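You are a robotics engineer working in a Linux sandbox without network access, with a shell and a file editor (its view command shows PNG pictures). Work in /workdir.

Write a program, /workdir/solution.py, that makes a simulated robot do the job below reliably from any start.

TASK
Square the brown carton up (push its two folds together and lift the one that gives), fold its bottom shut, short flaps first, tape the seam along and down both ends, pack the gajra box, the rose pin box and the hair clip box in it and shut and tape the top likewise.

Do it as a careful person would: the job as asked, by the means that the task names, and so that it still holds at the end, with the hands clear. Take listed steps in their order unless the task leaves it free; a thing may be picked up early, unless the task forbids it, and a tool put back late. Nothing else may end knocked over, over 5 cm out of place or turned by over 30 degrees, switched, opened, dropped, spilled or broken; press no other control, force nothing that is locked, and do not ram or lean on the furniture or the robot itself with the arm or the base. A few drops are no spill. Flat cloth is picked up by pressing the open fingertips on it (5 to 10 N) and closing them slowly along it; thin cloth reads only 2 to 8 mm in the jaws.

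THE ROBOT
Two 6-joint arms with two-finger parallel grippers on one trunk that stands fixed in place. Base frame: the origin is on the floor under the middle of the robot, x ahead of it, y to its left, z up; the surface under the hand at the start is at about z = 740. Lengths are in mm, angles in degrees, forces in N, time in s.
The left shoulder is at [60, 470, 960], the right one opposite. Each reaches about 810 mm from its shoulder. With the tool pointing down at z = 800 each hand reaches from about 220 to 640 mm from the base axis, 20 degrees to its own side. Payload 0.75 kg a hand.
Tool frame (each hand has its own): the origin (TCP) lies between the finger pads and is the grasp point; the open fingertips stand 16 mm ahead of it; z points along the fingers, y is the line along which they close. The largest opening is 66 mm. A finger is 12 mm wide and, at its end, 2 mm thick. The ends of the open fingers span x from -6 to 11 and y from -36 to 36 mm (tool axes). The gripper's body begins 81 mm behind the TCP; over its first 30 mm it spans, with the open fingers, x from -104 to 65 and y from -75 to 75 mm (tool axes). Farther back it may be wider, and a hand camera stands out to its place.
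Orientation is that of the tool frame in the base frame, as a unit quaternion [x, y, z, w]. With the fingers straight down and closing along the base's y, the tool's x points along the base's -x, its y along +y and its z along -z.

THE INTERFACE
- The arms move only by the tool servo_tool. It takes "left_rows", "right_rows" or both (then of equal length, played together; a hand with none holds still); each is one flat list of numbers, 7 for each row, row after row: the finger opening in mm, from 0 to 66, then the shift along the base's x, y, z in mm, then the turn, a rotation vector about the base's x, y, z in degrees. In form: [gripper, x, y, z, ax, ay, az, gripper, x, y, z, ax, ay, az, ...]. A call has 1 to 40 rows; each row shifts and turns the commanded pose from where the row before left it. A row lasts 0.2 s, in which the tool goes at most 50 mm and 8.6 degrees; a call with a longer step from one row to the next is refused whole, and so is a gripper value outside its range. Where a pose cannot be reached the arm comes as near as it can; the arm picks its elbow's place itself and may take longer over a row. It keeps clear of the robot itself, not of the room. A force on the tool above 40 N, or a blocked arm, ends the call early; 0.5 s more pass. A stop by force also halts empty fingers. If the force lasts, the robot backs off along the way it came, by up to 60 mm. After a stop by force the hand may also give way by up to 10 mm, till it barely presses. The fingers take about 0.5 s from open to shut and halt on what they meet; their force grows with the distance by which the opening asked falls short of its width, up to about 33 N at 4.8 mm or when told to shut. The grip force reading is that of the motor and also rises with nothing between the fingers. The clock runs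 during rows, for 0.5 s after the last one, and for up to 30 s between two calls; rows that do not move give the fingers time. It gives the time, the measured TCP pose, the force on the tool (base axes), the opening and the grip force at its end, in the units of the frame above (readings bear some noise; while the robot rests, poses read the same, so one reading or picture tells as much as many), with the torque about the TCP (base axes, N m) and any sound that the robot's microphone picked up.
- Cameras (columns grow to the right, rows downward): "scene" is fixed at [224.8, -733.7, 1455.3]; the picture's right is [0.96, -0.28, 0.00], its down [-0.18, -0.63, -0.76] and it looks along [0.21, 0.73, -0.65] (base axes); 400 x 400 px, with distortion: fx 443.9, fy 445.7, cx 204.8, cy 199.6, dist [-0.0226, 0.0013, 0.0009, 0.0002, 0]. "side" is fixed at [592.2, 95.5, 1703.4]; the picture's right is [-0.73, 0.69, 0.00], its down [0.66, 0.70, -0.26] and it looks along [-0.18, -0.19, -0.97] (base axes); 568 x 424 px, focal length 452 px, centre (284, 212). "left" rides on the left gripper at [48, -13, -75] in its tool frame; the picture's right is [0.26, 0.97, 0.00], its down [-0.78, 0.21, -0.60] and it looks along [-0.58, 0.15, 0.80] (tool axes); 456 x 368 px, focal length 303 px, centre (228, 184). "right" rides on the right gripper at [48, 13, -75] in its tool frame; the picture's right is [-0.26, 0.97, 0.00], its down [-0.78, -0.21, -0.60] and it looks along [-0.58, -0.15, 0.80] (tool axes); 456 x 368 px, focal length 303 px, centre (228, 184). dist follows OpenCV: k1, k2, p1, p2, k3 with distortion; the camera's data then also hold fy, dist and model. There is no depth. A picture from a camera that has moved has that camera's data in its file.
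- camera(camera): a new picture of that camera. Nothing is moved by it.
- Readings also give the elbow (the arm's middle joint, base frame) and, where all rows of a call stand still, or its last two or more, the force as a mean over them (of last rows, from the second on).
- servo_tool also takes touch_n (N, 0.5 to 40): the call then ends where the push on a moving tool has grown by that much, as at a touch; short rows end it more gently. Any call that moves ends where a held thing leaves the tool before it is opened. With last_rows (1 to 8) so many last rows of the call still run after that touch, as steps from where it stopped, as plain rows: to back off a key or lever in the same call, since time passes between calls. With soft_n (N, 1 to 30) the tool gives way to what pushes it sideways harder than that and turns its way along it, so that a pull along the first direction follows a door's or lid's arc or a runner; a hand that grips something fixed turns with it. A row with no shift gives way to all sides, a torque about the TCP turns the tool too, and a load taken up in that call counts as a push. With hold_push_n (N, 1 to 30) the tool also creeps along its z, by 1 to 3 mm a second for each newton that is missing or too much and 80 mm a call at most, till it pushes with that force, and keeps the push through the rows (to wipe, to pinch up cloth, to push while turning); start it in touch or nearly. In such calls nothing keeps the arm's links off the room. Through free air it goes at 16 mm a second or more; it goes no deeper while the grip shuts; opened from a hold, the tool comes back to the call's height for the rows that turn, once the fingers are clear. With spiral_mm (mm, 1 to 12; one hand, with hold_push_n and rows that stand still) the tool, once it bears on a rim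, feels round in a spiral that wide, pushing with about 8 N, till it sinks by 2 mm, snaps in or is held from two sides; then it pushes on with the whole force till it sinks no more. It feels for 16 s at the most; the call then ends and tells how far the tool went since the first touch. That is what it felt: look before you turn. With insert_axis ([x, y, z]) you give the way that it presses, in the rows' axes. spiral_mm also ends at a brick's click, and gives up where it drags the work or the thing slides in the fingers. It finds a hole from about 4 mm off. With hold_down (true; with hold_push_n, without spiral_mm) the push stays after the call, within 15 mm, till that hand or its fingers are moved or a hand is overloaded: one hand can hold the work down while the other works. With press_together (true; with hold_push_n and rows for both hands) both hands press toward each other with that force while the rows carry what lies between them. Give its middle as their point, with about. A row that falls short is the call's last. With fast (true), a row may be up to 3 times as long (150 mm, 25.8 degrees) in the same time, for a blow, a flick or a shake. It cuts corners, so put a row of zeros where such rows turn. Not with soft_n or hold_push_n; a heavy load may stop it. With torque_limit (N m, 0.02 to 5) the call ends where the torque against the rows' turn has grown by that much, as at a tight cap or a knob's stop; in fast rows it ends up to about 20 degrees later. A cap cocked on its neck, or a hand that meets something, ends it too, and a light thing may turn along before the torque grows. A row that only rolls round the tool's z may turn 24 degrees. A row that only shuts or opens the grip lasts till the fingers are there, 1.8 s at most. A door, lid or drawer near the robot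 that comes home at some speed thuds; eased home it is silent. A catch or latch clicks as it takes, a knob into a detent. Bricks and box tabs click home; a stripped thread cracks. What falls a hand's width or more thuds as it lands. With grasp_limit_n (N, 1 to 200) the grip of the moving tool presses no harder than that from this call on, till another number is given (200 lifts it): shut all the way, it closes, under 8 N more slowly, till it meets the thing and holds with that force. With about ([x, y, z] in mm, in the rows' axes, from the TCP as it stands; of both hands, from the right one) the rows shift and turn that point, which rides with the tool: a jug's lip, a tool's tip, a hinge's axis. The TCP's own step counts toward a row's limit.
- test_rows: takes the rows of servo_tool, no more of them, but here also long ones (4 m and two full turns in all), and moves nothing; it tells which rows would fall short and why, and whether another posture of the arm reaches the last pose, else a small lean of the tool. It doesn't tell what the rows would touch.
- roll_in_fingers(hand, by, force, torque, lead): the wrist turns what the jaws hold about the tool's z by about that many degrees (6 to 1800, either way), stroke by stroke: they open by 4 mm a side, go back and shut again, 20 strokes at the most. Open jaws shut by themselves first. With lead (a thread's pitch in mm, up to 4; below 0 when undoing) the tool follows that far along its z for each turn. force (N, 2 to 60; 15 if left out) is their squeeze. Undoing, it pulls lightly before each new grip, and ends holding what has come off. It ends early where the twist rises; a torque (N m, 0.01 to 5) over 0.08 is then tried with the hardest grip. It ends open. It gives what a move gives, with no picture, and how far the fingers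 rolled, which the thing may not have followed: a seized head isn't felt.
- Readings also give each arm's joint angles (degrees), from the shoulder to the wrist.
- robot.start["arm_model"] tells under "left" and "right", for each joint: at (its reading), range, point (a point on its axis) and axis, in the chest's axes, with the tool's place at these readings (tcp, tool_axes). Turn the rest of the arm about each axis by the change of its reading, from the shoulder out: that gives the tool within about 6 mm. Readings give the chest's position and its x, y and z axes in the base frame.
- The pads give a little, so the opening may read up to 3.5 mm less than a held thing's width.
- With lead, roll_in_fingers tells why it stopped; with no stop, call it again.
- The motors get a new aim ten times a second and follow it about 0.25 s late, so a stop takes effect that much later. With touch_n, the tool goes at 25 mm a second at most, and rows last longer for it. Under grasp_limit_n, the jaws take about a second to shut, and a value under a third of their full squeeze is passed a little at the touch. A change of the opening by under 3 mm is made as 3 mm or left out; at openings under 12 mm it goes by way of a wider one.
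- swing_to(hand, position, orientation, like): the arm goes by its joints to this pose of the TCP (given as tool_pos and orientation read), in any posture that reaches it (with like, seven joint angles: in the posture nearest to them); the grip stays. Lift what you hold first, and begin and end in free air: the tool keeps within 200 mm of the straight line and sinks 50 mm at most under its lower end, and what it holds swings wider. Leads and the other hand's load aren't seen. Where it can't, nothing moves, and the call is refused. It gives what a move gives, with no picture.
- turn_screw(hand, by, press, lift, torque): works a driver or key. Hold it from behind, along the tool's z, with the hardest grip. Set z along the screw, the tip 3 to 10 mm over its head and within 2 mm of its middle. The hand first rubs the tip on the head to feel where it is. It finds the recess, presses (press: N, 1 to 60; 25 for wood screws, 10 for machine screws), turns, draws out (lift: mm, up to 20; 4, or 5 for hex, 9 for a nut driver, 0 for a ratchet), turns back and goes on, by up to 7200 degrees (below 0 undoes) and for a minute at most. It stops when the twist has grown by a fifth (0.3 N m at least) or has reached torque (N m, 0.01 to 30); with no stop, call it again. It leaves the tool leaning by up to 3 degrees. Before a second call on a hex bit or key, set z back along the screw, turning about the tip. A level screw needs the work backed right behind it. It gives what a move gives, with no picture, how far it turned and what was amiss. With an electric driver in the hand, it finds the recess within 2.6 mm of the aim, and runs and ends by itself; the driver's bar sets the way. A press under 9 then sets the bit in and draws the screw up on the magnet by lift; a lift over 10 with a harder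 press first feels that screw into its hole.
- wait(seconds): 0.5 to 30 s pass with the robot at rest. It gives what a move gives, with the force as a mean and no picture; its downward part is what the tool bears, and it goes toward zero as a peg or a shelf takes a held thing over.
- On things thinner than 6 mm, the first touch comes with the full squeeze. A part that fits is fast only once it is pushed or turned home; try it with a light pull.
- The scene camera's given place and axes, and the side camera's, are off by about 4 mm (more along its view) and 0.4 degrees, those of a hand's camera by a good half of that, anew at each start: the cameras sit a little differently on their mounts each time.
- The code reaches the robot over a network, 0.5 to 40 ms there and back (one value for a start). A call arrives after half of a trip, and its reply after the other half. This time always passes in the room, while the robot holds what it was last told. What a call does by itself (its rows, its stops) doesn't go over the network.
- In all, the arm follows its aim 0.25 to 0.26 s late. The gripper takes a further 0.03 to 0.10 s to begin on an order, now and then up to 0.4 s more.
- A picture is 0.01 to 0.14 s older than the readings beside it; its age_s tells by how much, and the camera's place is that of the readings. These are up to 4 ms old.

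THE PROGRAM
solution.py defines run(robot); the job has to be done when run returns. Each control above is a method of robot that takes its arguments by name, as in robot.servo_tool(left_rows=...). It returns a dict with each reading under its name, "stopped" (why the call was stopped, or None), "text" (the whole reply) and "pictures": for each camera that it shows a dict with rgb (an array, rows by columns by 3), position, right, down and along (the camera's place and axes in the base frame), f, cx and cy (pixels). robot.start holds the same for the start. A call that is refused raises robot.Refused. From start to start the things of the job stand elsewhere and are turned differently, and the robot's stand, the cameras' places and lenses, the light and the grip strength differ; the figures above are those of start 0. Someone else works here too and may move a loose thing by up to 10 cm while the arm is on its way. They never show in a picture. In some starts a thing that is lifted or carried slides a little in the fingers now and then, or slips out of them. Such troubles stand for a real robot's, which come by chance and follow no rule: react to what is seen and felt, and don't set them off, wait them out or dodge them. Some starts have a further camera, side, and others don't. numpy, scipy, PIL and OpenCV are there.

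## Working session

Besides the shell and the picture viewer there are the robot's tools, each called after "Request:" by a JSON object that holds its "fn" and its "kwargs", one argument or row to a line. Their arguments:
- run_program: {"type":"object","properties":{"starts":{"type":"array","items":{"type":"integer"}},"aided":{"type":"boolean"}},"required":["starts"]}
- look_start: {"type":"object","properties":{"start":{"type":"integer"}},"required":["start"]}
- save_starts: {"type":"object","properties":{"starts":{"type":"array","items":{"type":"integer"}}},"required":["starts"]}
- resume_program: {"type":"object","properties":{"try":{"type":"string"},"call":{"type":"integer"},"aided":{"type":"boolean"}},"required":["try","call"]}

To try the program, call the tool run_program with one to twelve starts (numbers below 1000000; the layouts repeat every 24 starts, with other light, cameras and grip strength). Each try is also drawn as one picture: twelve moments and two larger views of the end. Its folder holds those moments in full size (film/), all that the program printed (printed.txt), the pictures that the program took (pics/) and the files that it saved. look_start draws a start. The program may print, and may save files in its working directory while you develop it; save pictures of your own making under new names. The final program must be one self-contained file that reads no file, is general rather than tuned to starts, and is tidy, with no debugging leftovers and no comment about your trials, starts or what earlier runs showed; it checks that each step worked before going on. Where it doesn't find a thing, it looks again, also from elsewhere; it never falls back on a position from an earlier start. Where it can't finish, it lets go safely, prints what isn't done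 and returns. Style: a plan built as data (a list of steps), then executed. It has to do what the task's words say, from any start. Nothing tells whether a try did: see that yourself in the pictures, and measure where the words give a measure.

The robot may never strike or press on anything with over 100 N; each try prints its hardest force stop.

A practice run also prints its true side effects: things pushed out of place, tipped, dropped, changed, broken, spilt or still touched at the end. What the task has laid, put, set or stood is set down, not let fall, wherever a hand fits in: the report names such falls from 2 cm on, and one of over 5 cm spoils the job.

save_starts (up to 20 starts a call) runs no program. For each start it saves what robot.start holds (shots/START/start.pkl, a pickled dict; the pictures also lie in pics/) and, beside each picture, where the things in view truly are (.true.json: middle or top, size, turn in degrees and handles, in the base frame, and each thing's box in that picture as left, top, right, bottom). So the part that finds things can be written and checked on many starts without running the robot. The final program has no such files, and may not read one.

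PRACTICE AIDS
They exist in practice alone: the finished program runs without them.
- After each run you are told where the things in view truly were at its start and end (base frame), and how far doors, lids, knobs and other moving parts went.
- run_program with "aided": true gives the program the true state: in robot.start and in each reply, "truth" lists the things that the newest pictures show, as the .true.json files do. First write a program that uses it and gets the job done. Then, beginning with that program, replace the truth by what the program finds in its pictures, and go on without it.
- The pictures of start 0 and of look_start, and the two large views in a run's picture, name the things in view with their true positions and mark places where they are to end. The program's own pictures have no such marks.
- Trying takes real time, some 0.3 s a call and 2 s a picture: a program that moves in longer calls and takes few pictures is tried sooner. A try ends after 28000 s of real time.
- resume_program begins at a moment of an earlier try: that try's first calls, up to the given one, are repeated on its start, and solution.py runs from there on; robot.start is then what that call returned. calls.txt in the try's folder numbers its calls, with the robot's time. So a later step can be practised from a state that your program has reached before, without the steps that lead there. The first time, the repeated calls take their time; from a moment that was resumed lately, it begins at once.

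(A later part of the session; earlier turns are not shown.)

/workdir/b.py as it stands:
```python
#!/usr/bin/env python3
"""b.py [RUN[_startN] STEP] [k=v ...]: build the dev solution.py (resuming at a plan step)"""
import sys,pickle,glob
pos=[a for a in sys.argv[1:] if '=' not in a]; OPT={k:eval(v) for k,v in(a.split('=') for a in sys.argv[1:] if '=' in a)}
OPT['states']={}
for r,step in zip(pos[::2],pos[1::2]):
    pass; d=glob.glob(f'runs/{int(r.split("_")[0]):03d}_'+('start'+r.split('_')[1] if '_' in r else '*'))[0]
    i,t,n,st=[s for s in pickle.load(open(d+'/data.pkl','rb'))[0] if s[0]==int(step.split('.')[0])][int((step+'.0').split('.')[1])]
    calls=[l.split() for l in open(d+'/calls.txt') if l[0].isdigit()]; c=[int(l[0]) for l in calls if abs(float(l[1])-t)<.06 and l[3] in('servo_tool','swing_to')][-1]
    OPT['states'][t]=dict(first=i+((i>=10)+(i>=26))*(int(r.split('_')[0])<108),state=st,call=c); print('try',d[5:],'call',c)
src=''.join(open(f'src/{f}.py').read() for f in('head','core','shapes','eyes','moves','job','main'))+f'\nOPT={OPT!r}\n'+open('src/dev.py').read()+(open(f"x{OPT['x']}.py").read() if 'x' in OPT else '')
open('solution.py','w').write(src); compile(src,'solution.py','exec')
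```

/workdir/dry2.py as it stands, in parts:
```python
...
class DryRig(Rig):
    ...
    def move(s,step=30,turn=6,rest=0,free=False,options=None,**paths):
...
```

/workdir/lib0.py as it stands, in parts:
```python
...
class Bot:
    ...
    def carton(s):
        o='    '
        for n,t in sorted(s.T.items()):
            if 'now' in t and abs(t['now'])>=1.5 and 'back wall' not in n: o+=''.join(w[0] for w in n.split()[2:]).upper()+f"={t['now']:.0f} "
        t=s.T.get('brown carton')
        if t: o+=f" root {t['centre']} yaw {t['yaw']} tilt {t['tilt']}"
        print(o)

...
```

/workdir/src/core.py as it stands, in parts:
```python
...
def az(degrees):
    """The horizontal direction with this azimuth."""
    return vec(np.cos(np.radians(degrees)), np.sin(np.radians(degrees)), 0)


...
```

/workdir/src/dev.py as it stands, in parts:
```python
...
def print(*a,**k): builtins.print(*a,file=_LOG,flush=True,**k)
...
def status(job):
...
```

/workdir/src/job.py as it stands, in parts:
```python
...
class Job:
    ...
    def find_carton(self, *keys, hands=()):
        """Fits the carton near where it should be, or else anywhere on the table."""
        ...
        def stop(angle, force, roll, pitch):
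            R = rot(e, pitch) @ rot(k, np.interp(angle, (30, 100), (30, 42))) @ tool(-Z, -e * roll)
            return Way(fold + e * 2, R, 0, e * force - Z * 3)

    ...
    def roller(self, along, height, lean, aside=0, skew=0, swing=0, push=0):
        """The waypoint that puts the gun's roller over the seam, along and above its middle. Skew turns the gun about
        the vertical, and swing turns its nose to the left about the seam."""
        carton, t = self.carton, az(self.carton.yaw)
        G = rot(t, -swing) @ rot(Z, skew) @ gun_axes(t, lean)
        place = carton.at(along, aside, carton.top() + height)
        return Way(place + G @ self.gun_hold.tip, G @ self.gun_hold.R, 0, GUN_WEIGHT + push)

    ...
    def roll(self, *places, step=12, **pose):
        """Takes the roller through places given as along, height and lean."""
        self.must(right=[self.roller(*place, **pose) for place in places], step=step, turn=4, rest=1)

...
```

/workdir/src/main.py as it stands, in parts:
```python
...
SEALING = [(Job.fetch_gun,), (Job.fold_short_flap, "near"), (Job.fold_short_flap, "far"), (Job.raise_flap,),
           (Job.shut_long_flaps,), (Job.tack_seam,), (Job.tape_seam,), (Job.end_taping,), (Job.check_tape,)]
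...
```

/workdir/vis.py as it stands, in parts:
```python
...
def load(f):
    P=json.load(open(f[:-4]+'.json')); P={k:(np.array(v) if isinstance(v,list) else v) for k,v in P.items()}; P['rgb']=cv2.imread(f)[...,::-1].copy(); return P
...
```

```bash
cd /workdir && awk '/def roll_top/,/def end_taping/' bak/s122/job.py; grep -n "def gun_axes" -A8 src/*.py; grep -n "def gun_grip" -A8 src/*.py; grep -n "GUN_WEIGHT =\|ROLLER" src/shapes.py src/moves.py | head
```

```text
    def roll_top(self, first, last, aside):
        """Sets the roller down on the seam and draws it along, keeping up the pressure. The handle leans the way it
        goes, so that the drag does not twist the gun. The touch also tells how far the gun has slid in the fingers."""
        def comfort(pose):
            ways = [self.roller(along, height, lean, **pose) for along in (first, last) for height in (45, -10)]
            return min(margin("right", ways, self.rig.q["right"]), 5) - pose["skew"] / 12 - pose["tilt"] / 3

        lean = 12 + 11 * np.sign(last)
        pose = max((dict(aside=aside, skew=skew, tilt=tilt) for skew in (0, 6, 12) for tilt in (0, 4, 8, 12)), key=comfort)
        self.roll((first, 45, 12), step=14, **pose)
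        height, rips, touches = 4, 0, []
        for along in np.linspace(first, last, 1 + abs(last - first) // 25):
            for attempt in range(8 if abs(along) < 85 else 1):
                moving = along != first
                rips += self.roll((along, height, lean if moving else 12), drag=2 * np.sign(last) * moving, **pose)
                lag = self.rig.lag("right")[2]
                touch, height = height + lag, max(height - np.clip(20 - lag, -4, 8), -40)
                if lag > 17:
                    break
            touches.append(touch)
        self.roll((last, 45, lean), step=10, **pose)
        self.gun_hold.tip[0] -= np.median(touches) - ROLLER
        return rips

    def roll_wall(self, end, aside):
        """Sets the roller against a short wall and presses until the tape unrolls: at the near wall by moving in, at
        the far one by twisting the hand. The gun gives way by prying the fingers open. Returns in how many places tape
        unrolled; if in none, the gun may have slid, which a touch of the top tells."""
        self.find_carton(hands=["left"])
        rig, offset, shut = self.rig, np.zeros(3), self.gun_hold.grip
        along, lean, tilt, advance, turn = (116, 60, 30, 6, 0) if end > 0 else (110, -12, 0, 0, 3.5)
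        approach = [(0, 60, 15), (end * 138, 40, max(lean, 0))]
        self.roll(*approach, step=12, aside=aside, tilt=tilt)
        twist = max(3.3 * (rig.width("right") - shut), 0)

        def twisted(along, height, offset=0):
            way = self.roller(end * along, height, lean, aside)
            return Way(way.tip + offset, rot(np.cross(Z, az(self.carton.yaw)), end * twist) @ way.R, 0, GUN_WEIGHT)

        def press(height, tries):
            nonlocal along, twist, offset
            before = rig.rips
            for attempt in range(tries):
                self.must(right=twisted(along, height, offset), step=5, turn=3, rest=1)
                if rig.rips > before:
                    return True
                offset = np.clip(offset + 0.8 * (twisted(along, height).tip - rig.pose("right")[0]), -20, 20)
                pried = rig.width("right") - shut
                if pried < 5.5 and np.linalg.norm(rig.lag("right")) < 45:
                    along, twist = along - advance, max(twist + turn, 3.3 * pried)
            return False

        self.must(right=twisted(138, -20), step=12, turn=4)
        done = press(-20, 9) and 1 + (press(-45, 2) or press(5, 4))
        self.roll((end * 138, -20, lean), aside=aside)
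        self.roll(*approach[::-1], step=12, aside=aside, tilt=tilt)
        if not done:
            self.roll_top(0, -25, aside)
        return done

    def until_taped(self, part, least, stroke):
        """Repeats a stroke, more to one side or the other, until the tape has unrolled often enough."""
        for aside in self.aside + vec(0, 12, -12, 27, -27)[:3 if "wall" in part else 5]:
            if part not in self.taped and stroke(aside) >= least:
                self.aside, self.taped = aside, self.taped | {part}
        if part not in self.taped:
            raise Trouble(f"the tape does not stick to the {part}")

    def tack_seam(self):
        """Tapes a patch over the seam, so that the left hand can go over to holding the carton from the side."""
        rig = self.rig
        find = self.eyes.sight_along(self.carton)
        self.take_gun()
        self.gun_hold = Way(vec(-185, 33, -18), rot(Y, -8) @ DOWN @ HALF_TURN)
        ready = self.roller(-70, 60, 15)
        self.glide("right", [joints("right", ready.tip, ready.R, rig.q["right"])], 0, GUN_WEIGHT)
        self.aim_gun(find)
        self.aside = 0
        self.until_taped("seam's far half", 4, lambda aside: self.roll_top(-8, -110, aside))
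        self.roll((-145, 55, -5), step=12)
        self.must(left=rig.goal["left"].shifted(Z * 50), step=12)
        self.rest("left")
        hinge, o = self.find_carton().hinge("left")
        hold = Way(hinge + Z * CARD - o * 16, leaning(-o, 52), 50)
        self.go("left", hold.shifted(Z * 35, 50))
        self.must(left=[hold, hold.shifted(0, 50, -Z * 6), hold.shifted(0, 50, -Z * 18)], step=4, rest=2)

    def tape_seam(self):
        self.find_carton(hands=["left"])
        self.until_taped("seam's near half", 6, lambda aside: self.roll_top(-42, 110, aside))
        self.until_taped("far wall", 2, lambda aside: self.roll_wall(-1, aside))
        self.until_taped("near wall", 2, lambda aside: self.roll_wall(1, aside))

    def end_taping(self):
src/moves.py:118:def gun_axes(t, lean):
src/moves.py-119-    """The axes of the gun hanging nose down, leaning toward the direction t in which it travels."""
src/moves.py-120-    nose, flank = -Z * cos(lean) - t * sin(lean), np.cross(Z, t)
src/moves.py-121-    return np.column_stack([nose, np.cross(flank, nose), flank])
src/moves.py:97:def gun_grip(gun):
src/moves.py-98-    """The fingertips' pose for holding the lying gun by its handle."""
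src/moves.py-99-    tip, R = gun.at(-43, -18, TABLE + 3), rot(Z, gun.yaw) @ DOWN @ HALF_TURN
src/moves.py-100-    roll = joints("right", tip, R)[5]
src/moves.py-101-    return Way(tip, R @ rot(Z, np.clip(roll, -167, 167) - roll), 55)
src/moves.py-102-
src/moves.py-103-
src/moves.py-104-def handle_grip(pad, yaw, roll, tilt, side=0):
src/moves.py-105-    """The fingertips' pose that puts the pads at a place on the fallen gun's handle."""
src/shapes.py:7:GUN_WEIGHT, ROLLER = Z * 3.3, 12.0
```

```bash
cd /workdir && grep -E "^1[34] " runs/126_start62/trace.txt | sed -n 12,52p | sed -E 's/L\[[^R]*R\[/R[/; s/ sh[0-9]+ f[-0-9,]+//; s/<[a-z_]+//' | cut -c1-170
```

```text
13 aim_gun [535|225] R[403 -20 1125] e[-1 2 1] F[0 0 -2] g22.0 T 352,-20,161 roller[-64. 4. 33.] lean15 sw1 tw0 rel[-0. -0. 0.] in[-185. 34. -15.]  
13 roll [537|227] R[358 3 1124] e[1 2 -5] F[3 2 -4] g22.0 lag38 T 352,-20,161 roller[-1. 8. 31.] lean12 sw-0 tw0 rel[-1. 0. 1.] in[-185. 34. -16.]  
13 roll [539|228] R[357 2 1104] e[-1 1 -1] F[1 0 8] g22.0 T 352,-20,161 roller[-4. 3. 12.] lean12 sw-1 tw-0 rel[0. 1. 1.] in[-185. 34. -16.] rip 
13 roll [540|229] R[357 2 1104] e[0 1 0] F[1 1 7] g22.0 T 352,-20,161 roller[-4. 3. 12.] lean12 sw-1 tw-0 rel[0. 1. 1.] in[-185. 35. -16.]  
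13 roll [541|230] R[357 2 1104] e[0 1 0] F[1 0 7] g22.0 T 352,-20,161 roller[-4. 3. 12.] lean12 sw-1 tw-0 rel[0. 1. 1.] in[-185. 35. -16.]  
13 roll [544|231] R[417 -20 1098] e[7 -3 -4] F[-3 -1 2] g22.6 T 352,-20,161 roller[-18. 4. 11.] lean-3 sw-1 tw1 rel[-0. 1. 4.] in[-185. 35. -15.] rip 
13 roll [545|232] R[436 -28 1095] e[7 -4 -4] F[-2 -1 2] g23.2 T 352,-20,161 roller[-27. 3. 12.] lean-7 sw-1 tw1 rel[-0. 1. 7.] in[-184. 34. -15.]  
13 roll [547|233] R[455 -35 1093] e[7 -5 -3] F[-2 0 3] g23.6 T 352,-20,161 roller[-44. 3. 11.] lean-7 sw-1 tw1 rel[0. 1. 8.] in[-184. 34. -14.] rip 
13 roll [548|234] R[474 -42 1091] e[7 -6 -3] F[-2 0 3] g23.9 T 352,-20,161 roller[-59. 3. 11.] lean-9 sw-1 tw1 rel[0. 0. 10.] in[-184. 34. -14.] rip 
13 roll [550|235] R[471 -35 1124] e[3 1 -3] F[1 0 -5] g22.0 lag47 T 352,-20,161 roller[-84. 17. 34.] lean1 sw2 tw-1 rel[1. -2. 1.] in[-185. 35. -14.]  
13 roll [552|236] R[536 -67 1157] e[1 -2 3] F[-3 -1 -5] g22.0 lag31 T 352,-20,161 roller[-137. 12. 71.] lean-5 sw3 tw0 rel[0. -2. 1.] in[-185. 35. -12.] snap 
13 tack_seam [553|237] R[536 -67 1157] e[1 -2 3] F[-4 -1 -5] g22.0 lag31 T 350,-18,161 roller[-139. 12. 71.] lean-5 sw3 tw-0 rel[0. -2. 1.] in[-185. 34. -12.]  
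13 glide [557|238] R[536 -67 1157] e[1 -2 3] F[-4 -1 -5] g22.0 lag31 T 350,-18,161 roller[-139. 12. 71.] lean-5 sw3 tw-0 rel[0. -2. 1.] in[-185. 34. -12.]  
13 glide [562|241] R[536 -67 1157] e[1 -2 3] F[-4 -2 -5] g22.0 lag31 T 350,-18,161 roller[-139. 12. 71.] lean-5 sw3 tw-0 rel[0. -3. 1.] in[-185. 35. -12.]  
13 tack_seam [565|242] R[536 -67 1157] e[1 -2 3] F[-4 -1 -5] g22.0 lag31 T 350,-18,161 roller[-139. 12. 71.] lean-5 sw3 tw-0 rel[0. -3. 1.] in[-185. 35. -12.]  
14 roll [568|246] R[559 -98 1059] e[0 0 3] F[-1 0 -4] g22.0 T 350,-18,161 roller[-127. 13. -7.] lean-21 sw11 tw-0 rel[1. -2. 1.] in[-186. 34. -13.]  
14 press [569|247] R[548 -93 1051] e[1 1 -6] F[4 2 -6] g22.0 lag45 T 350,-18,161 roller[-115. 16. -15.] lean-21 sw11 tw2 rel[-1. -3. 1.] in[-187. 34. -12.]  
14 press [570|248] R[542 -95 1055] e[3 -3 -5] F[6 0 -6] g22.0 lag47 T 350,-18,161 roller[-115. 14. -13.] lean-19 sw11 tw2 rel[-1. -3. -1.] in[-186. 33. -12.]  
14 press [572|249] R[539 -89 1055] e[-1 2 -5] F[6 0 -6] g22.3 lag47 T 350,-18,161 roller[-114. 14. -17.] lean-17 sw10 tw0 rel[1. -2. -3.] in[-187. 34. -14.]  
14 press [572|250] R[538 -88 1055] e[-2 4 -4] F[8 0 -6] g23.2 lag48 T 350,-18,161 roller[-115. 15. -18.] lean-17 sw11 tw1 rel[0. -2. -5.] in[-187. 34. -13.]  
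14 press [574|251] R[534 -88 1055] e[-6 6 -4] F[7 0 -5] g24.5 lag47 T 350,-18,161 roller[-116. 16. -22.] lean-15 sw11 tw1 rel[ 0. -3. -11.] in[-189. 34. -13.] rip 
14 press [575|252] R[533 -89 1053] e[-6 6 0] F[7 0 -4] g26.0 lag41 T 350,-18,161 roller[-114. 16. -24.] lean-16 sw11 tw2 rel[-0. -3. -15.] in[-190. 34. -13.]  
14 press [576|253] R[533 -91 1046] e[-6 4 2] F[5 -2 -2] g27.3 lag36 T 350,-18,161 roller[-115. 13. -32.] lean-15 sw11 tw2 rel[ 1. -2. -18.] in[-190. 34. -14.]  
14 press [577|254] R[535 -92 1038] e[-4 2 3] F[6 -2 -1] g27.9 lag38 T 350,-18,161 roller[-116. 14. -40.] lean-15 sw11 tw3 rel[ 1. -2. -20.] in[-191. 34. -14.] rip 
14 press [578|255] R[537 -92 1029] e[-3 1 2] F[6 -2 -3] g28.5 lag42 T 350,-18,161 roller[-115. 17. -47.] lean-16 sw11 tw4 rel[ 0. -3. -21.] in[-191. 34. -13.]  
14 press [579|256] R[538 -92 1025] e[-2 0 3] F[7 -3 -2] g28.8 lag44 T 350,-18,161 roller[-117. 15. -52.] lean-16 sw11 tw3 rel[ 1. -2. -22.] in[-190. 34. -14.]  
14 press [580|257] R[538 -91 1018] e[-2 0 2] F[7 -3 -2] g29.4 lag45 T 350,-18,161 roller[-117. 15. -59.] lean-16 sw11 tw3 rel[ 1. -2. -23.] in[-191. 34. -14.]  
14 press [581|258] R[539 -92 1013] e[-1 0 3] F[6 -3 -2] g29.4 lag47 T 350,-18,161 roller[-116. 15. -64.] lean-17 sw11 tw4 rel[ 0. -2. -23.] in[-191. 34. -14.]  
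14 roll [585|259] R[561 -99 1094] e[2 -1 -5] F[0 1 -6] g21.7 lag50 T 350,-18,161 roller[-128. 13. 16.] lean-20 sw10 tw2 rel[-1. -1. -0.] in[-197. 34. -13.]  
14 roll [589|260] R[415 -4 1116] e[0 2 -5] F[4 2 -4] g21.7 lag40 T 350,-18,161 roller[-63. 21. 13.] lean12 sw1 tw-1 rel[0. -1. 0.] in[-195. 35. -16.] rip 
14 roll [591|261] R[410 -5 1114] e[-4 1 17] F[2 2 15] g21.7 T 350,-19,161 roller[-65. 21. 12.] lean13 sw1 tw-1 rel[1. 1. 0.] in[-195. 35. -16.]  
14 roll [592|262] R[410 -4 1114] e[-5 2 10] F[1 0 8] g21.7 T 350,-20,161 roller[-62. 20. 12.] lean13 sw1 tw-2 rel[2. 1. 1.] in[-195. 35. -16.]  
14 roll [593|263] R[410 -4 1114] e[-4 2 3] F[-1 0 2] g21.7 T 350,-20,161 roller[-61. 20. 12.] lean13 sw1 tw-2 rel[1. -0. 1.] in[-195. 35. -16.]  
14 roll [594|264] R[448 -18 1120] e[1 -1 1] F[-3 -2 -5] g21.7 lag31 T 350,-20,161 roller[-62. 18. 19.] lean1 sw0 tw-1 rel[1. -0. 0.] in[-196. 35. -15.]  
14 roll [599|265] R[584 -121 1056] e[2 -2 2] F[1 0 -3] g21.7 lag27 T 350,-20,161 roller[-133. -5. -7.] lean-28 sw8 tw1 rel[-0. -0. 1.] in[-197. 34. -13.]  
14 press [600|266] R[570 -115 1049] e[-1 0 -5] F[4 2 -6] g21.7 lag45 T 350,-20,161 roller[-117. -9. -12.] lean-29 sw7 tw-1 rel[1. 0. 1.] in[-197. 33. -13.]  
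14 press [601|267] R[563 -114 1053] e[0 -1 -4] F[6 1 -6] g22.0 lag46 T 350,-20,161 roller[-116. -6. -14.] lean-26 sw8 tw0 rel[0. 0. -1.] in[-197. 33. -14.]  
14 press [602|268] R[561 -111 1053] e[-2 1 -4] F[6 0 -6] g22.3 lag47 T 350,-20,161 roller[-116. -5. -16.] lean-26 sw8 tw-1 rel[1. 0. -3.] in[-198. 33. -13.]  
14 press [603|269] R[559 -107 1051] e[-5 5 -5] F[7 0 -5] g23.2 lag48 T 350,-20,161 roller[-115. -3. -20.] lean-24 sw8 tw-1 rel[1. 0. -6.] in[-198. 34. -14.]  
14 press [604|270] R[558 -108 1052] e[-5 7 -5] F[8 0 -6] g24.5 lag48 T 350,-20,161 roller[-116. -3. -20.] lean-24 sw8 tw-0 rel[ 1. -0. -11.] in[-199. 34. -14.]  
14 press [606|271] R[556 -109 1053] e[-6 7 -3] F[7 1 -5] g26.0 lag47 T 350,-20,161 roller[-114. -4. -22.] lean-24 sw8 tw-0 rel[ 1. 0. -15.] in[-200. 34. -14.] rip 
```

```bash
cd /workdir && mkdir -p bak/s126 && cp src/*.py bak/s126/
cat > x10.py <<'E'

def dabs(s):
    rig=s.rig; s.find_carton(hands=["left"])
    for end,lean,swing in ((-1,-20,9),(1,60,0)):
        out=az(s.carton.yaw)*end; pose=dict(aside=4,swing=swing)
        s.roll((end*136,36,lean),(end*136,-8,lean),**pose)
        for step,force in ((6,2),(10,2),(16,2),(10,4),(16,4),(24,2),(24,4)):
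            o=[]
            for height in (-8,-28,-46,-28):
                s.roll((end*132,height,lean),**pose); rig.heard=''
                a=s.roller(end*116,height,lean,push=-out*force,**pose); b=s.roller(end*132,height,lean,**pose)
                rig.move(right=[a,a,b],step=step,rest=1)
                o.append(rig.heard or '-')
            print(end,step,force,o,rig.stop[:30],status(s).split('roller')[1],rig.reading['right_finger_force'])
        s.roll((end*136,-28,lean),(end*136,36,lean),**pose)
SEALING[6]=(dabs,)
E
./b.py 126_62 14 126_69 14 126_76 14 x=10 n=1 cap=1
```

```text
try 126_start62 call 242
try 126_start69 call 219
try 126_start76 call 235
```

Request:
{"fn": "resume_program", "kwargs": {
  "try": "126_start62",
  "call": 242,
  "aided": true
}}

```text
start 62: the program ran to its end; ended at 735 s after 122 calls; force stops 0; side effects: carton back bottom is still touched; tape gun is still touched; picture: runs/127_start62/film.png
truly, at the start (base frame, mm): brown carton middle [397.0, -129.0, 742.0], turned -90.0 degrees; gajra box middle [297.0, 59.0, 758.0], turned 108.0 degrees; brown carton inside top [358.0, -129.0, 813.0], turned -90.0 degrees; rose pin box middle [520.0, 185.0, 755.0], turned 10.0 degrees; hair clip box middle [429.0, 52.0, 757.0], turned -49.0 degrees; brown carton left bottom flap middle [320.0, -99.0, 748.0], turned to 0.0 degrees (shut 90.0, open 0.0); brown carton front bottom flap middle [316.0, -129.0, 742.0], turned to 0.0 degrees (shut 90.0, open 0.0); brown carton back bottom flap middle [315.0, -269.0, 751.0], turned to 0.0 degrees (shut 90.0, open 0.0); brown carton left wall middle [397.0, -99.0, 748.0], turned to 2.0 degrees (shut 90.0, open 0.0); brown carton back wall middle [396.0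, -269.0, 751.0], turned to 178.0 degrees (shut 90.0, open 0.0); brown carton right bottom flap middle [319.0, -299.0, 744.0], turned to -0.0 degrees (shut 90.0, open 0.0); brown carton right wall middle [396.0, -300.0, 744.0], turned to 2.0 degrees (shut 90.0, open 0.0); brown carton left top flap middle [475.0, -100.0, 748.0], turned to 0.0 degrees (shut 90.0, open 0.0); brown carton front top flap middle [478.0, -130.0, 742.0], turned to 0.0 degrees (shut 90.0, open 0.0); brown carton back top flap middle [478.0, -270.0, 751.0], turned to 0.0 degrees (shut 90.0, open 0.0); brown carton right top flap middle [473.0, -300.0, 744.0], turned to -0.0 degrees (shut 90.0, open 0.0)
truly, at the end (base frame, mm): brown carton middle [315.0, -81.0, 856.0], turned -19.0 degrees; gajra box middle [276.0, 191.0, 758.0], turned -178.0 degrees; brown carton inside top [339.0, -13.0, 896.0], turned -19.0 degrees; rose pin box middle [520.0, 185.0, 755.0], turned 10.0 degrees; hair clip box middle [405.0, 190.0, 757.0], turned 1.0 degrees; brown carton back bottom flap middle [351.0, 21.0, 902.0], turned to 90.3 degrees (shut 90.0, open 0.0); brown carton back wall middle [363.0, 55.0, 856.0], turned to 90.5 degrees (shut 90.0, open 0.0); brown carton right bottom flap middle [402.0, -34.0, 898.0], turned to 90.0 degrees (shut 90.0, open 0.0); brown carton left bottom flap middle [276.0, 8.0, 898.0], turned to 90.0 degrees (shut 90.0, open 0.0); brown carton front bottom flap middle [327.0, -47.0, 902.0], turned to 89.9 degrees (shut 90.0, open 0.0); red tape gun middle [158.0, 41.0, 1030.0], turned -18.0 degrees; brown carton right wall middle [435.0, -46.0, 856.0], turned to 89.5 degrees (shut 90.0, open 0.0); brown carton left wall middle [243.0, 20.0, 856.0], turned to 89.5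 degrees (shut 90.0, open 0.0); brown carton back top flap middle [363.0, 54.0, 775.0], turned to 1.0 degrees (shut 90.0, open 0.0); brown carton right top flap middle [435.0, -46.0, 779.0], turned to -0.0 degrees (shut 90.0, open 0.0); brown carton left top flap middle [243.0, 20.0, 779.0], turned to 0.0 degrees (shut 90.0, open 0.0)
truly, parts that move: brown carton left bottom flap turns from 90 (shut) to 0 (open) degrees: 0 at the start, -0.1 to 135.2 on the way, 90 at the end; brown carton front bottom flap turns from 90 (shut) to 0 (open) degrees: 0 at the start, 0 to 90.3 on the way, 89.9 at the end; brown carton back bottom flap turns from 90 (shut) to 0 (open) degrees: 0 at the start, -0.2 to 90.4 on the way, 90.3 at the end; brown carton left wall turns from 90 (shut) to 0 (open) degrees: 2 at the start, 2 to 135 on the way, 89.5 at the end; brown carton back wall turns from 90 (shut) to 0 (open) degrees: 178 at the start, 45 to 178 on the way, 90.5 at the end; brown carton right bottom flap turns from 90 (shut) to 0 (open) degrees: -0 at the start, -0.3 to 132.6 on the way, 90 at the end; brown carton right wall turns from 90 (shut) to 0 (open) degrees: 2 at the start, 2 to 135 on the way, 89.5 at the end; brown carton left top flap turns from 90 (shut) to 0 (open) degrees: 0 at the start, 0 to 0 on the way, 0 at the end
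```

```bash
cd /workdir && cat runs/127*/log.txt | cut -c1-200
```

```text
== 14 dabs  [565|244] L[360 30 912] e[-1 0 7] F[0 0 30] g49.9 lag46 R[536 -67 1157] e[1 -2 3] F[-3 -2 -5] g22.0 lag31 T 350,-18,161 sh90 f90,90,90,90 roller[-139. 12. 71.] lean-5 sw3 tw-0 rel[0. -2. 1
-1 6 2 ['-', '-', '-', 'rip']  [-130. 11. -32.] lean-19 sw12 tw1 rel[0. -3. -0.] in[-187. 34. -12.] 21.8
-1 10 2 ['-', '-', '-', 'rip']  [-130. 8. -31.] lean-20 sw12 tw1 rel[1. -3. 0.] in[-187. 34. -12.] 22.0
-1 16 2 ['-', '-', '-', '-']  [-131. 7. -35.] lean-19 sw11 tw1 rel[-0. -2. 0.] in[-190. 34. -13.] 21.9
-1 10 4 ['-', '-', '-', '-']  [-131. 9. -38.] lean-20 sw11 tw1 rel[-0. -2. 0.] in[-194. 34. -13.] 21.6
-1 16 4 ['rip', 'snap', '-', '-']  [-133. 9. -40.] lean-20 sw11 tw1 rel[-0. -2. 0.] in[-198. 33. -13.] 21.0
-1 24 2 ['rip', 'snap', '-', '-']  [-134. 7. -44.] lean-19 sw10 tw-0 rel[1. -1. 0.] in[-199. 34. -14.] 21.6
-1 24 4 ['rip', 'snap', '-', '-']  [-137. 2. -45.] lean-20 sw9 tw0 rel[0. -0. 0.] in[-203. 34. -13.] 21.8
1 6 2 ['rip, rip', 'rip, rip', 'rip, rip', 'rip']  [65. -11. 11.] lean76 sw1 tw-1 rel[ 1. 0. -15.] in[-213. 35. -23.] 22.3
1 10 2 ['rip', 'rip', 'rip', 'rip']  [66. -10. 10.] lean76 sw2 tw-2 rel[ 1. -0. -14.] in[-214. 35. -23.] 21.7
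1 16 2 ['rip', 'rip', 'rip', 'rip']  [67. -6. 12.] lean76 sw2 tw-2 rel[ 1. -0. -14.] in[-216. 35. -23.] 21.9
1 10 4 ['rip', 'rip', 'rip', 'rip']  [65. -6. 11.] lean77 sw2 tw-2 rel[ 1. -0. -15.] in[-217. 35. -23.] 21.9
1 16 4 ['rip', 'rip', 'rip', 'rip']  [62. -7. 12.] lean77 sw1 tw-1 rel[ 1. 0. -16.] in[-218. 35. -23.] 22.2
1 24 2 ['rip', 'rip', 'rip', 'rip']  [61. -8. 11.] lean77 sw1 tw-1 rel[ 1. 0. -15.] in[-219. 35. -23.] 22.3
1 24 4 ['rip', 'rip', 'rip', 'rip']  [60. -6. 12.] lean77 sw2 tw-2 rel[ 2. -0. -16.] in[-220. 35. -23.] 21.9
== PAUSE [735|364] L[360 30 912] e[-2 0 7] F[0 0 31] g49.9 lag45 R[ 91 88 1057] e[-2 2 0] F[1 1 -6] g21.7 lag35 T 339,-13,160 sh90 f90,90,90,90 roller[91. -9. 12.] lean60 sw1 tw-1 rel[1. -0. 1.] in[-2
real 248s
```

```bash
cd /workdir; cat > t56.py <<'E'
import pickle,glob,sys,zlib,re
for d in sorted(glob.glob(f'runs/{sys.argv[1]}_*')):
    SN,SH=pickle.load(open(d+'/data.pkl','rb'))
    f=[r['right_finger_force'] for n,c,r,T in SH if 19<r['right_grip_width']<23]
    print(d.split('start')[1],round(sorted(f)[len(f)//2]),end=' | ')
E
python3 t56.py 126; echo; f(){ grep -E "^$2 " runs/126_start$1/trace.txt | grep -E "press.*roller\[ ?1" | head -$3 | sed -E 's/.*R\[[^]]*\]//; s/ T [^r]*//; s/<[a-z_]+//' | cut -c1-170; echo; }; f 62 14 8; f 64 32 8; f 69 14 6; f 76 14 6; f 73 14 9
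```

```text
40 32 | 55 26 | 62 22 | 64 24 | 66 33 | 69 26 | 71 32 | 72 33 | 73 32 | 74 32 | 75 28 | 76 32 | 
 e[2 1 -2] F[-1 3 -7] g21.7 lag33roller[120. 12. -12.] lean71 sw-1 tw1 rel[0. -2. 1.] in[-203. 34. -20.]  
 e[-1 0 -3] F[-3 4 -6] g22.0 lag36roller[117. 9. -16.] lean70 sw-1 tw1 rel[-0. -2. 3.] in[-203. 34. -19.]  
 e[6 -1 -3] F[-3 3 -6] g23.2 lag37roller[117. 12. -31.] lean65 sw-0 tw0 rel[0. -3. 8.] in[-204. 34. -20.]  
 e[9 -2 -3] F[-3 4 -6] g25.7 lag37roller[117. 9. -36.] lean63 sw-1 tw1 rel[0. -3. 15.] in[-206. 33. -19.] rip 
 e[7 -1 2] F[-5 2 -2] g28.2 lag28roller[116. 11. -34.] lean65 sw-1 tw2 rel[-2. -3. 21.] in[-207. 33. -20.]  
 e[0 -1 1] F[-7 3 -3] g28.8 lag35roller[116. 12. -35.] lean68 sw0 tw0 rel[-2. -3. 23.] in[-206. 33. -20.]  
 e[-3 -2 0] F[-9 1 -3] g29.1 lag41roller[116. 13. -37.] lean70 sw-0 tw1 rel[-2. -2. 23.] in[-206. 33. -20.]  
 e[-4 -1 1] F[-8 0 -2] g29.1 lag44roller[117. 14. -41.] lean70 sw0 tw0 rel[-2. -3. 23.] in[-206. 33. -20.]  

 e[4 -2 -4] F[0 3 -4] g21.8roller[121. 7. -15.] lean54 sw-6 tw-1 rel[-0. -3. 0.] in[-196. 36. -23.]  
 e[4 -3 -4] F[-2 4 -6] g21.9 lag30roller[117. 5. -16.] lean53 sw-7 tw-0 rel[-0. -3. 2.] in[-195. 36. -23.]  
 e[12 -4 -4] F[-2 5 -6] g22.8 lag31roller[117. 7. -23.] lean50 sw-7 tw-0 rel[-0. -4. 6.] in[-196. 35. -24.]  
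 e[18 -6 -2] F[-2 2 -4] g24.7 lag26roller[116. 8. -29.] lean47 sw-7 tw-0 rel[0. -6. 13.] in[-197. 35. -24.]  
 e[13 -7 -1] F[-4 0 -3] g26.4 lag28roller[116. 2. -27.] lean49 sw-8 tw3 rel[-2. -5. 17.] in[-199. 35. -24.] rip 
 e[10 -5 1] F[-5 -2 -2] g27.4 lag32roller[117. 1. -29.] lean50 sw-9 tw4 rel[-2. -4. 20.] in[-199. 34. -24.]  
 e[9 -4 1] F[-7 -2 -3] g27.9 lag34roller[118. 2. -36.] lean50 sw-9 tw5 rel[-2. -4. 21.] in[-198. 35. -25.]  
 e[6 -3 3] F[-7 1 -2] g28.1 lag38roller[118. 2. -39.] lean51 sw-9 tw5 rel[-2. -4. 22.] in[-199. 35. -24.]  

 e[2 -2 -5] F[0 3 -7] g21.9roller[117. 14. -18.] lean71 sw0 tw0 rel[-2. -2. 2.] in[-199. 35. -21.]  
 e[-3 -1 -2] F[-4 4 -6] g22.1 lag34roller[116. 13. -17.] lean70 sw0 tw1 rel[-3. -1. 3.] in[-201. 34. -21.]  
 e[1 -3 0] F[-3 1 -4] g23.0 lag35roller[117. 15. -23.] lean68 sw0 tw1 rel[-3. -1. 7.] in[-200. 35. -22.] rip 
 e[4 -3 1] F[-4 3 -3] g24.7 lag38roller[116. 16. -31.] lean67 sw0 tw1 rel[-3. -2. 12.] in[-199. 34. -22.]  
 e[5 -3 3] F[-6 2 -2] g26.4 lag39roller[116. 14. -35.] lean67 sw-0 tw2 rel[-3. -1. 17.] in[-197. 34. -21.]  
 e[5 -2 3] F[-8 3 -2] g27.4 lag41roller[115. 14. -39.] lean68 sw-0 tw1 rel[-3. -1. 20.] in[-197. 34. -21.]  

 e[1 -1 -3] F[0 3 -6] g19.6roller[119. -2. -8.] lean73 sw0 tw-1 rel[4. 0. -1.] in[-186. 35. -31.]  
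 e[-4 -1 -1] F[-5 4 -6] g19.6roller[116. -5. -2.] lean73 sw-0 tw-1 rel[4. 1. -1.] in[-186. 35. -31.] rip 
 e[2 -2 8] F[-5 0 2] g19.6roller[107. -1. 7.] lean76 sw-1 tw0 rel[4. 1. -1.] in[-186. 35. -31.] rip 
 e[0 0 16] F[-7 2 6] g19.6 lag28roller[107. -1. 7.] lean77 sw-0 tw-0 rel[4. 2. -1.] in[-186. 35. -32.]  
 e[-4 1 20] F[-8 2 8] g20.2 lag35roller[106. -0. 6.] lean80 sw-0 tw0 rel[5. 2. -2.] in[-187. 34. -31.]  
 e[-6 2 21] F[-10 4 7] g20.2 lag38roller[107. 1. 5.] lean81 sw-1 tw0 rel[4. 2. -2.] in[-187. 34. -31.]  

 e[5 -4 -2] F[-1 4 -6] g21.8roller[122. -5. -11.] lean73 sw-3 tw2 rel[0. -3. -0.] in[-186. 39. -24.]  
 e[3 -4 -1] F[-3 4 -6] g21.8roller[117. -5. -12.] lean73 sw-3 tw3 rel[0. -2. 0.] in[-187. 40. -24.]  
 e[3 -4 0] F[-5 3 -6] g22.0 lag28roller[117. -6. -13.] lean73 sw-4 tw3 rel[0. -2. 1.] in[-186. 40. -24.] rip 
 e[4 -5 0] F[-7 1 -2] g22.0 lag30roller[118. -12. -19.] lean72 sw-6 tw6 rel[-1. 1. 3.] in[-186. 39. -25.]  
 e[11 -6 0] F[-4 1 -3] g22.6 lag25roller[120. -33. -28.] lean71 sw-14 tw15 rel[-5. 8. 4.] in[-188. 38. -25.] rip 
 e[10 -4 3] F[-7 3 -3] g22.6 lag27roller[120. -32. -29.] lean72 sw-14 tw15 rel[-6. 8. 5.] in[-187. 38. -25.]  
 e[9 -4 3] F[-7 4 -2] g22.6 lag29roller[120. -34. -36.] lean72 sw-14 tw16 rel[-6. 9. 5.] in[-187. 38. -25.]  
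 e[9 -4 2] F[-6 3 -1] g22.6 lag31roller[119. -35. -42.] lean73 sw-14 tw16 rel[-6. 9. 5.] in[-188. 38. -25.]  
 e[9 -4 4] F[-8 3 -2] g22.6 lag32roller[120. -36. -46.] lean73 sw-15 tw16 rel[-5. 9. 5.] in[-188. 38. -25.]  
```

```bash
cd /workdir && awk '/^== 31/{p=1} p' runs/126_start69/log.txt | sed -E 's/ sh[0-9]+ f/ f/' | cut -c1-190 | head -40;  grep -E "^31 " runs/126_start69/trace.txt | head -14 | sed -E 's/L\[[^R]*R\[/R[/; s/ sh[0-9]+ f[-0-9,]+//' | cut -c1-190; awk '/def sight_along/,/def [a-z_]+\(self[^c]*\):$/' src/eyes.py | head -50
```

```text
== 31 tack_seam  [1165|521] L[303 2 838] e[-2 1 -4] F[1 -1 17] g65.6 T 376,-24,163 f90,90,90,90
  nose 98,-24 sw21 376,-24,163 f90,90,90,90 roller[-77. -120. -34.] lean13 sw-20 tw9 rel[-4. 12. 2.] in[-297. 30. -38.]
  nose 72,-24 sw11 384,-8,171 f90,90,90,90 roller[-70. -107. -31.] lean12 sw-8 tw17 rel[-6. 27. 2.] in[-304. 28. -38.]
  nose 66,-23 sw8 384,-6,173 f90,90,90,90 roller[-65. -109. -28.] lean11 sw-8 tw17 rel[-4. 27. 2.] in[-304. 30. -37.]
  nose 66,-23 sw10 385,-4,174 f90,90,90,90 roller[-59. -108. -27.] lean11 sw-8 tw17 rel[-3. 27. 2.] in[-304. 30. -38.]
  roll_top -10 -90 -6 rips 0  g17
  roll_top -10 -90 -16 rips 0  g17
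  roll_top -10 -90 6 rips 0  g17
  roll_top -10 -90 -31 rips 0  g18
  roll_top -10 -90 21 rips 0  g17
!! TROUBLE ['tack_seam:1934', 'until_taped:1921']
   [1242|571] L[309 10 837] e[3 9 -5] F[-2 5 21] g66.0 R[391 -49 1074] e[-18 13 4] F[0 0 -6] g17.2 lag49 T 398,42,200 f90,53,90,90 roller[88. -98. -64.] lean-0 sw-0 tw33 rel[2. 24. 2.] in[-3
Trying to shut and tape the top: the tape does not stick to the patch.
   HEARD thud
   STOPPED stopped in row 11 (right hand): the held thing left the tool; the commanded pose is now the measured one
The right hand did not get clear: stopped in row 11 (right hand): the held thing left the tool.
== 26 fetch_gun  [1267|582] T 398,30,205 f88,53,88,44 roller[117. -274. -94.] lean-102 sw84 tw-84 rel[-71. 61. 62.] in[-37. 310. -149.]
   margin right [ 508. -374.  829.] [  15.   55.   65.  -10.   99. -104.] -> [  16.   63.   36.  -11.  119. -107.] -3
== 27 fold_short_flap near [1300|595] T 398,30,205 f88,53,88,44
== 28 fold_short_flap far [1300|595] T 398,30,205 f88,53,88,44
== 29 raise_flap  [1300|595] T 398,30,205 f88,53,88,44
== 30 shut_long_flaps  [1300|595] T 398,30,205 f88,53,88,44
  carton 398,32,205 f90,90,90,90 err -1,2,1 T 398,30,205 sh92 f88,53,88,44
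== 31 tack_seam  [1331|608] L[323 -2 838] e[-4 -1 -4] F[1 -3 15] g65.6 T 399,30,205 f90,90,90,90
  nose 4,-2 sw4 399,30,205 f90,90,90,90 roller[-68. -6. 41.] lean15 sw-1 tw-1 rel[0. -7. 0.] in[-194. 34. -26.]
  nose 0,-2 sw3 399,30,205 f90,90,90,90 roller[-66. -1. 29.] lean14 sw0 tw-2 rel[0. -7. 1.] in[-193. 33. -26.]
   margin right [ 473.   54. 1040.] [ 33.  59.  38. -84. -83.  80.] -> [ 33.  70.  18. -85. -83.  90.] -6
   margin right [ 491.   62. 1036.] [ 33.  70.  18. -85. -83.  90.] -> [ 33.  70.  18. -85. -83.  90.] -15
   margin right [ 509.   71. 1032.] [ 33.  70.  18. -85. -83.  90.] -> [ 33.  71.  18. -85. -83.  89.] -25
   margin right [ 509.   71. 1064.] [ 33.  71.  18. -85. -83.  89.] -> [ 33.  68.  18. -85. -83.  92.] -27
  roll_top -10 -90 -6 rips 1 R g22
   margin right [ 400.   31. 1060.] [ 33.  68.  18. -85. -83.  92.] -> [ 35.  42.  68. -81. -82.  57.] -27
  roll_top -10 -90 -16 rips 0  g22
  roll_top -10 -90 6 rips 0  g22
  roll_top -10 -90 -31 rips 0  g22
  roll_top -10 -90 21 rips 0  g22
!! TROUBLE ['tack_seam:1934', 'until_taped:1921']
   [1413|658] L[323 -1 838] e[-4 0 -4] F[1 -2 16] g65.6 R[452 9 1066] e[3 -3 0] F[-6 -3 -4] g21.8 lag34 T 399,30,205 f90,90,90,90 roller[-11. -12. 39.] lean1 sw17 tw-2 rel[ 1. -12. 0.] in[-1
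Trying to shut and tape the top: the tape does not stick to the patch.
== 26 fetch_gun  [1455|672] T 400,30,206 f88,53,88,44
31 glide<go [1177|525] R[493 -459 814] e[1 -2 1] F[-3 0 0] g54.6 T 376,-24,163  
31 lift_gun<take_gun [1180|528] R[491 -458 747] e[0 0 4] F[-2 0 6] g54.2 T 376,-24,163  
31 grip<lift_gun [1182|529] R[492 -459 747] e[1 -2 4] F[-1 0 6] g21.9 T 376,-24,163  
31 lift_gun<take_gun [1186|530] R[490 -459 899] e[-2 -2 -4] F[0 0 -5] g21.8 T 376,-24,163 roller[-377. -424. -53.] lean43 sw-2 tw-47 rel[ 0. -46. 1.] in[-181. 36. -23.]  
31 glide<go [1191|531] R[455 -300 967] e[0 1 -3] F[3 1 -4] g21.8 T 376,-24,163 roller[-75. -269. -34.] lean-14 sw-12 tw46 rel[ 0. -46. -0.] in[-182. 33. -26.]  
31 glide<take_gun [1193|532] R[440 -304 1006] e[0 3 7] F[3 1 0] g22.3 T 376,-24,163 roller[-57. -191. -82.] lean-8 sw12 tw55 rel[ 0. -43. 15.] in[-269. 31. -39.]  
31 glide<take_gun [1197|534] R[443 -261 1152] e[2 -1 -4] F[0 1 -3] g17.9 T 376,-24,163 roller[-154. -140. 33.] lean13 sw18 tw23 rel[-3. -4. 0.] in[-288. 31. -39.]  
31 take_gun<tack_seam [1198|535] R[443 -262 1153] e[2 -2 -4] F[1 0 -4] g17.7 T 376,-24,163 roller[-117. -217. 17.] lean6 sw2 tw26 rel[-3. 14. 1.] in[-297. 32. -40.]  
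31 take_gun<tack_seam [1200|536] R[442 -261 1152] e[2 -1 -4] F[1 1 -4] g17.5 T 376,-24,163 roller[-117. -217. 17.] lean6 sw2 tw26 rel[-3. 14. 1.] in[-297. 31. -40.]  
31 glide<tack_seam [1203|537] R[430 -24 1084] e[0 0 2] F[-3 -3 -2] g17.3 lag25 T 376,-24,163 roller[-79. -115. -21.] lean13 sw-19 tw9 rel[-3. 11. 1.] in[-297. 31. -38.]  
31 aim_gun<tack_seam [1204|538] R[428 -24 1069] e[-1 0 2] F[1 -1 -2] g17.3 T 376,-24,163 roller[-77. -120. -34.] lean13 sw-20 tw9 rel[-4. 12. 2.] in[-297. 30. -38.]  
31 aim_gun<tack_seam [1206|540] R[425 -50 1102] e[11 -8 -6] F[-2 -7 -4] g17.3 lag27 T 384,-8,171 roller[-70. -107. -31.] lean12 sw-8 tw17 rel[-6. 27. 2.] in[-304. 28. -38.]  
31 aim_gun<tack_seam [1207|542] R[424 -50 1106] e[9 -8 -3] F[-2 -7 -4] g17.3 lag26 T 384,-6,173 roller[-65. -109. -28.] lean11 sw-8 tw17 rel[-4. 27. 2.] in[-304. 30. -37.]  
31 aim_gun<tack_seam [1209|544] R[420 -46 1107] e[5 -4 -2] F[-2 -6 -5] g17.3 lag27 T 385,-4,174 roller[-60. -109. -27.] lean12 sw-8 tw18 rel[-4. 27. 2.] in[-304. 30. -38.]  
    def sight_along(self, carton):
        """Finds the dark line of the seam in the camera of the left hand, which holds the carton's near end.
        Returns a function that finds the gun's nose in that camera, measured from the seam."""
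        empty = self.view("left")
        empty.doubt = {}
        dark = np.clip(cv2.morphologyEx(empty.log.mean(axis=2), cv2.MORPH_BLACKHAT, np.ones((11, 11))), 0.04, 0.3)
        asides = np.array(list(product(np.arange(-20, 20.1, 0.5), repeat=2)))
        ends = vec(carton.at(95, 0, carton.top()), carton.at(-70, 0, carton.top())) + asides[..., None] * az(carton.yaw + 90)
        score = empty.sample(dark, np.linspace(ends[:, 0], ends[:, 1], 60, axis=1)).mean(axis=1)
        far = asides[np.argmax(score - np.abs(asides).sum(axis=1) / 400), 1]
        near = np.ones((5, 5))
        brown = cv2.dilate(np.uint8(empty.evidence("tape") > 0), near) > 0

        def find(nose):
            view = self.view("left")
            log = view.log - np.median(view.log - empty.log, axis=(0, 1))
            changed = np.maximum(cv2.erode(empty.log, near) - log, log - cv2.dilate(empty.log, near)).max(axis=2) > 0.2
            view.clear[changed], view.doubt = 1, {}
            sheen = (np.abs(log - empty.log).max(axis=2) > 0.3) & (view.evidence("tape") < 0)
            view.origin, view.doubt = view.origin - az(carton.yaw + 90) * far, {"tape": brown & ~changed | sheen}
            match = Match([view], nose, 130)
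            found = max((match.climb(replace(nose, aside=aside, swing=aside / 3.3), 8, keys=("aside", "z", "swing"))
                         for aside in range(-75, 76, 25)), key=match.score)
            share, area = match.share(found)
            return found if share > 0.7 and area > 500 else None
        return find
```

```bash
cd /workdir && for d in runs/12[2-6]_*; do awk -v d=${d#runs/} '/^  nose/{o=o" "$2; next} o{print d,o; o=""}' $d/log.txt; done | awk 'NF>3 || /None/ || $2+0>35 || $2+0<-35' | cut -c1-100; for d in runs/12[2-6]_*; do awk '/^  nose/{o=1; next} o{print; o=0}' $d/log.txt; done | wc -l; for d in runs/12[2-6]_*; do grep -E "^[0-9]+ glide<tack" $d/trace.txt | sed -E 's/.*R\[.* g([0-9.]+).*in(\[.*\]).*/\1 \2/'; done | awk '$1<21.3 || $1>22.4' | sort | tr '\n' ';'
```

```text
122_start35  50,5 2,-0
122_start36  -37,8 2,-5
122_start36  16,11 8,-47 -4,41 -2,4
122_start45  50,2 2,2
122_start47  61,7 0,1
122_start49  36,4 2,-2
123_start54  23,4 8,-50 -5,44 1,6
123_start55  -37,6 0,-6
123_start55  66,10 0,-0
123_start56  64,8 2,-0
123_start56  70,2 2,-0
123_start59  -44,4 3,-5
123_start60  14,2 6,-46 -2,39 -2,6
123_start62  36,5 1,0
123_start62  44,9 0,-1
123_start62  44,5 0,0
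123_start62  37,6 0,-0
123_start62  43,10 2,0
123_start62  36,8 0,0
123_start62  38,4 0,-1
123_start62  43,8 0,-2
124_start40  46,6 4,0
124_start49  39,4 2,1
125_start55  -31,4 1,-10 -0,-3
125_start64  54,-2 2,0
125_start69  60,15 2,0
126_start40  45,4 4,1
126_start62  20,6 -1,-48 2,46 1,3
126_start62  45,11 2,0
126_start69  98,-24 72,-24 66,-23 66,-23
126_start71  30,5 -0,-50 3,46 -1,4
126_start74  40,1 2,0
142
0 [ 95. -249. -33.];17.3 [-297. 31. -38.];19 [-194. 27. -29.];19 [-197. 31. -33.];19 [-204. 30. -35.];19.2 [-202. 34. -33.];19.4 [-193. 30. -31.];19.5 [-193. 30. -31.];19.8 [-191. 30. -29.];19.9 [-187. 37. -33.];20 [-189. 36. -32.];20.3 [-188. 36. -30.];21 [-196. 32. -30.];
```

```bash
cd /workdir && awk '/^== 17/{p=1} /^== 19/{p=0} p' runs/126_start75/log.txt | cut -c1-200 | head -14; grep -E "^18 " runs/126_start75/trace.txt | head -8 | sed -E 's/ sh[0-9]+ f[-0-9,]+//' | cut -c1-220
```

```text
== 17 push_aside  [672|288] T 344,-18,159 sh89 f90,90,90,90
  carton 350,-25,160 sh93 f90,90,90,90 err 6,-6,2 T 344,-18,159 sh89 f90,90,90,90
  carton 320,-104,177 sh93 f90,90,90,90 err 5,-7,1 T 315,-97,177 sh89 f90,90,90,90
== 18 turn_over  [688|295] T 315,-97,177 sh89 f90,90,90,90
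   STOPPED stopped in row 3 (left hand): the arm was blocked (hand on something outside); the commanded pose is now the m
!! TROUBLE ['turn_over:2049', 'must:1073']
   [701|301] L[325 -13 827] e[0 0 0] F[0 1 0] g21.6 lag26 R[313 -194 829] e[0 0 0] F[1 1 -2] g22.0 T 317,-99,177 sh89 f90,90,90,90
Trying to turn the carton over: stopped in row 3 (left hand): the arm was blocked (hand on something outside).
== 17 push_aside  [722|309] T 315,-97,177 sh89 f90,90,90,90
  carton 320,-104,177 sh93 f90,90,90,90 err 5,-7,1 T 315,-97,177 sh89 f90,90,90,90
== 18 turn_over  [722|311] T 315,-97,177 sh89 f90,90,90,90
  carton 355,-104,179 sh90 f0,0,0,0 err 0,-8,-1 T 355,-96,180 sh91 f0,0,-0,1
18 glide<go [694|296] L[329 -17 855] e[5 -9 26] F[0 -2 18] g21.6 lag27 T 317,-99,177  
18 glide<go [700|297] L[325 -14 835] e[0 -5 6] F[0 -1 1] g21.6 lag30 R[316 -199 832] e[0 0 3] F[1 0 1] g22.0 T 317,-99,177  
18 turn_over<run [701|300] L[325 -13 827] e[0 0 0] F[0 1 0] g21.6 lag26 R[313 -194 829] e[0 0 0] F[1 1 -2] g22.0 T 317,-99,177  stopped in row 3 (left hand): the arm was blocked (hand on s
18 release<withdraw [702|302] L[325 -13 827] e[0 0 0] F[0 0 0] g21.6 lag26 R[314 -195 831] e[1 0 1] F[1 0 0] g47.2 T 317,-99,177  
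18 withdraw<let_go [705|303] L[324 -13 828] e[-1 0 1] F[-1 0 0] g21.6 lag26 R[309 -276 858] e[-1 -2 -1] F[1 0 -1] g47.2 T 317,-99,177  
18 glide<go [710|304] L[324 -13 828] e[-1 0 1] F[-1 0 0] g21.6 lag26 T 317,-99,177  
18 release<withdraw [712|305] L[324 -13 828] e[0 0 1] F[0 0 0] g46.4 lag26 T 317,-99,177  
18 withdraw<let_go [714|306] L[329 67 855] e[0 1 -3] F[1 -1 -2] g46.4 lag26 T 317,-99,177  
```

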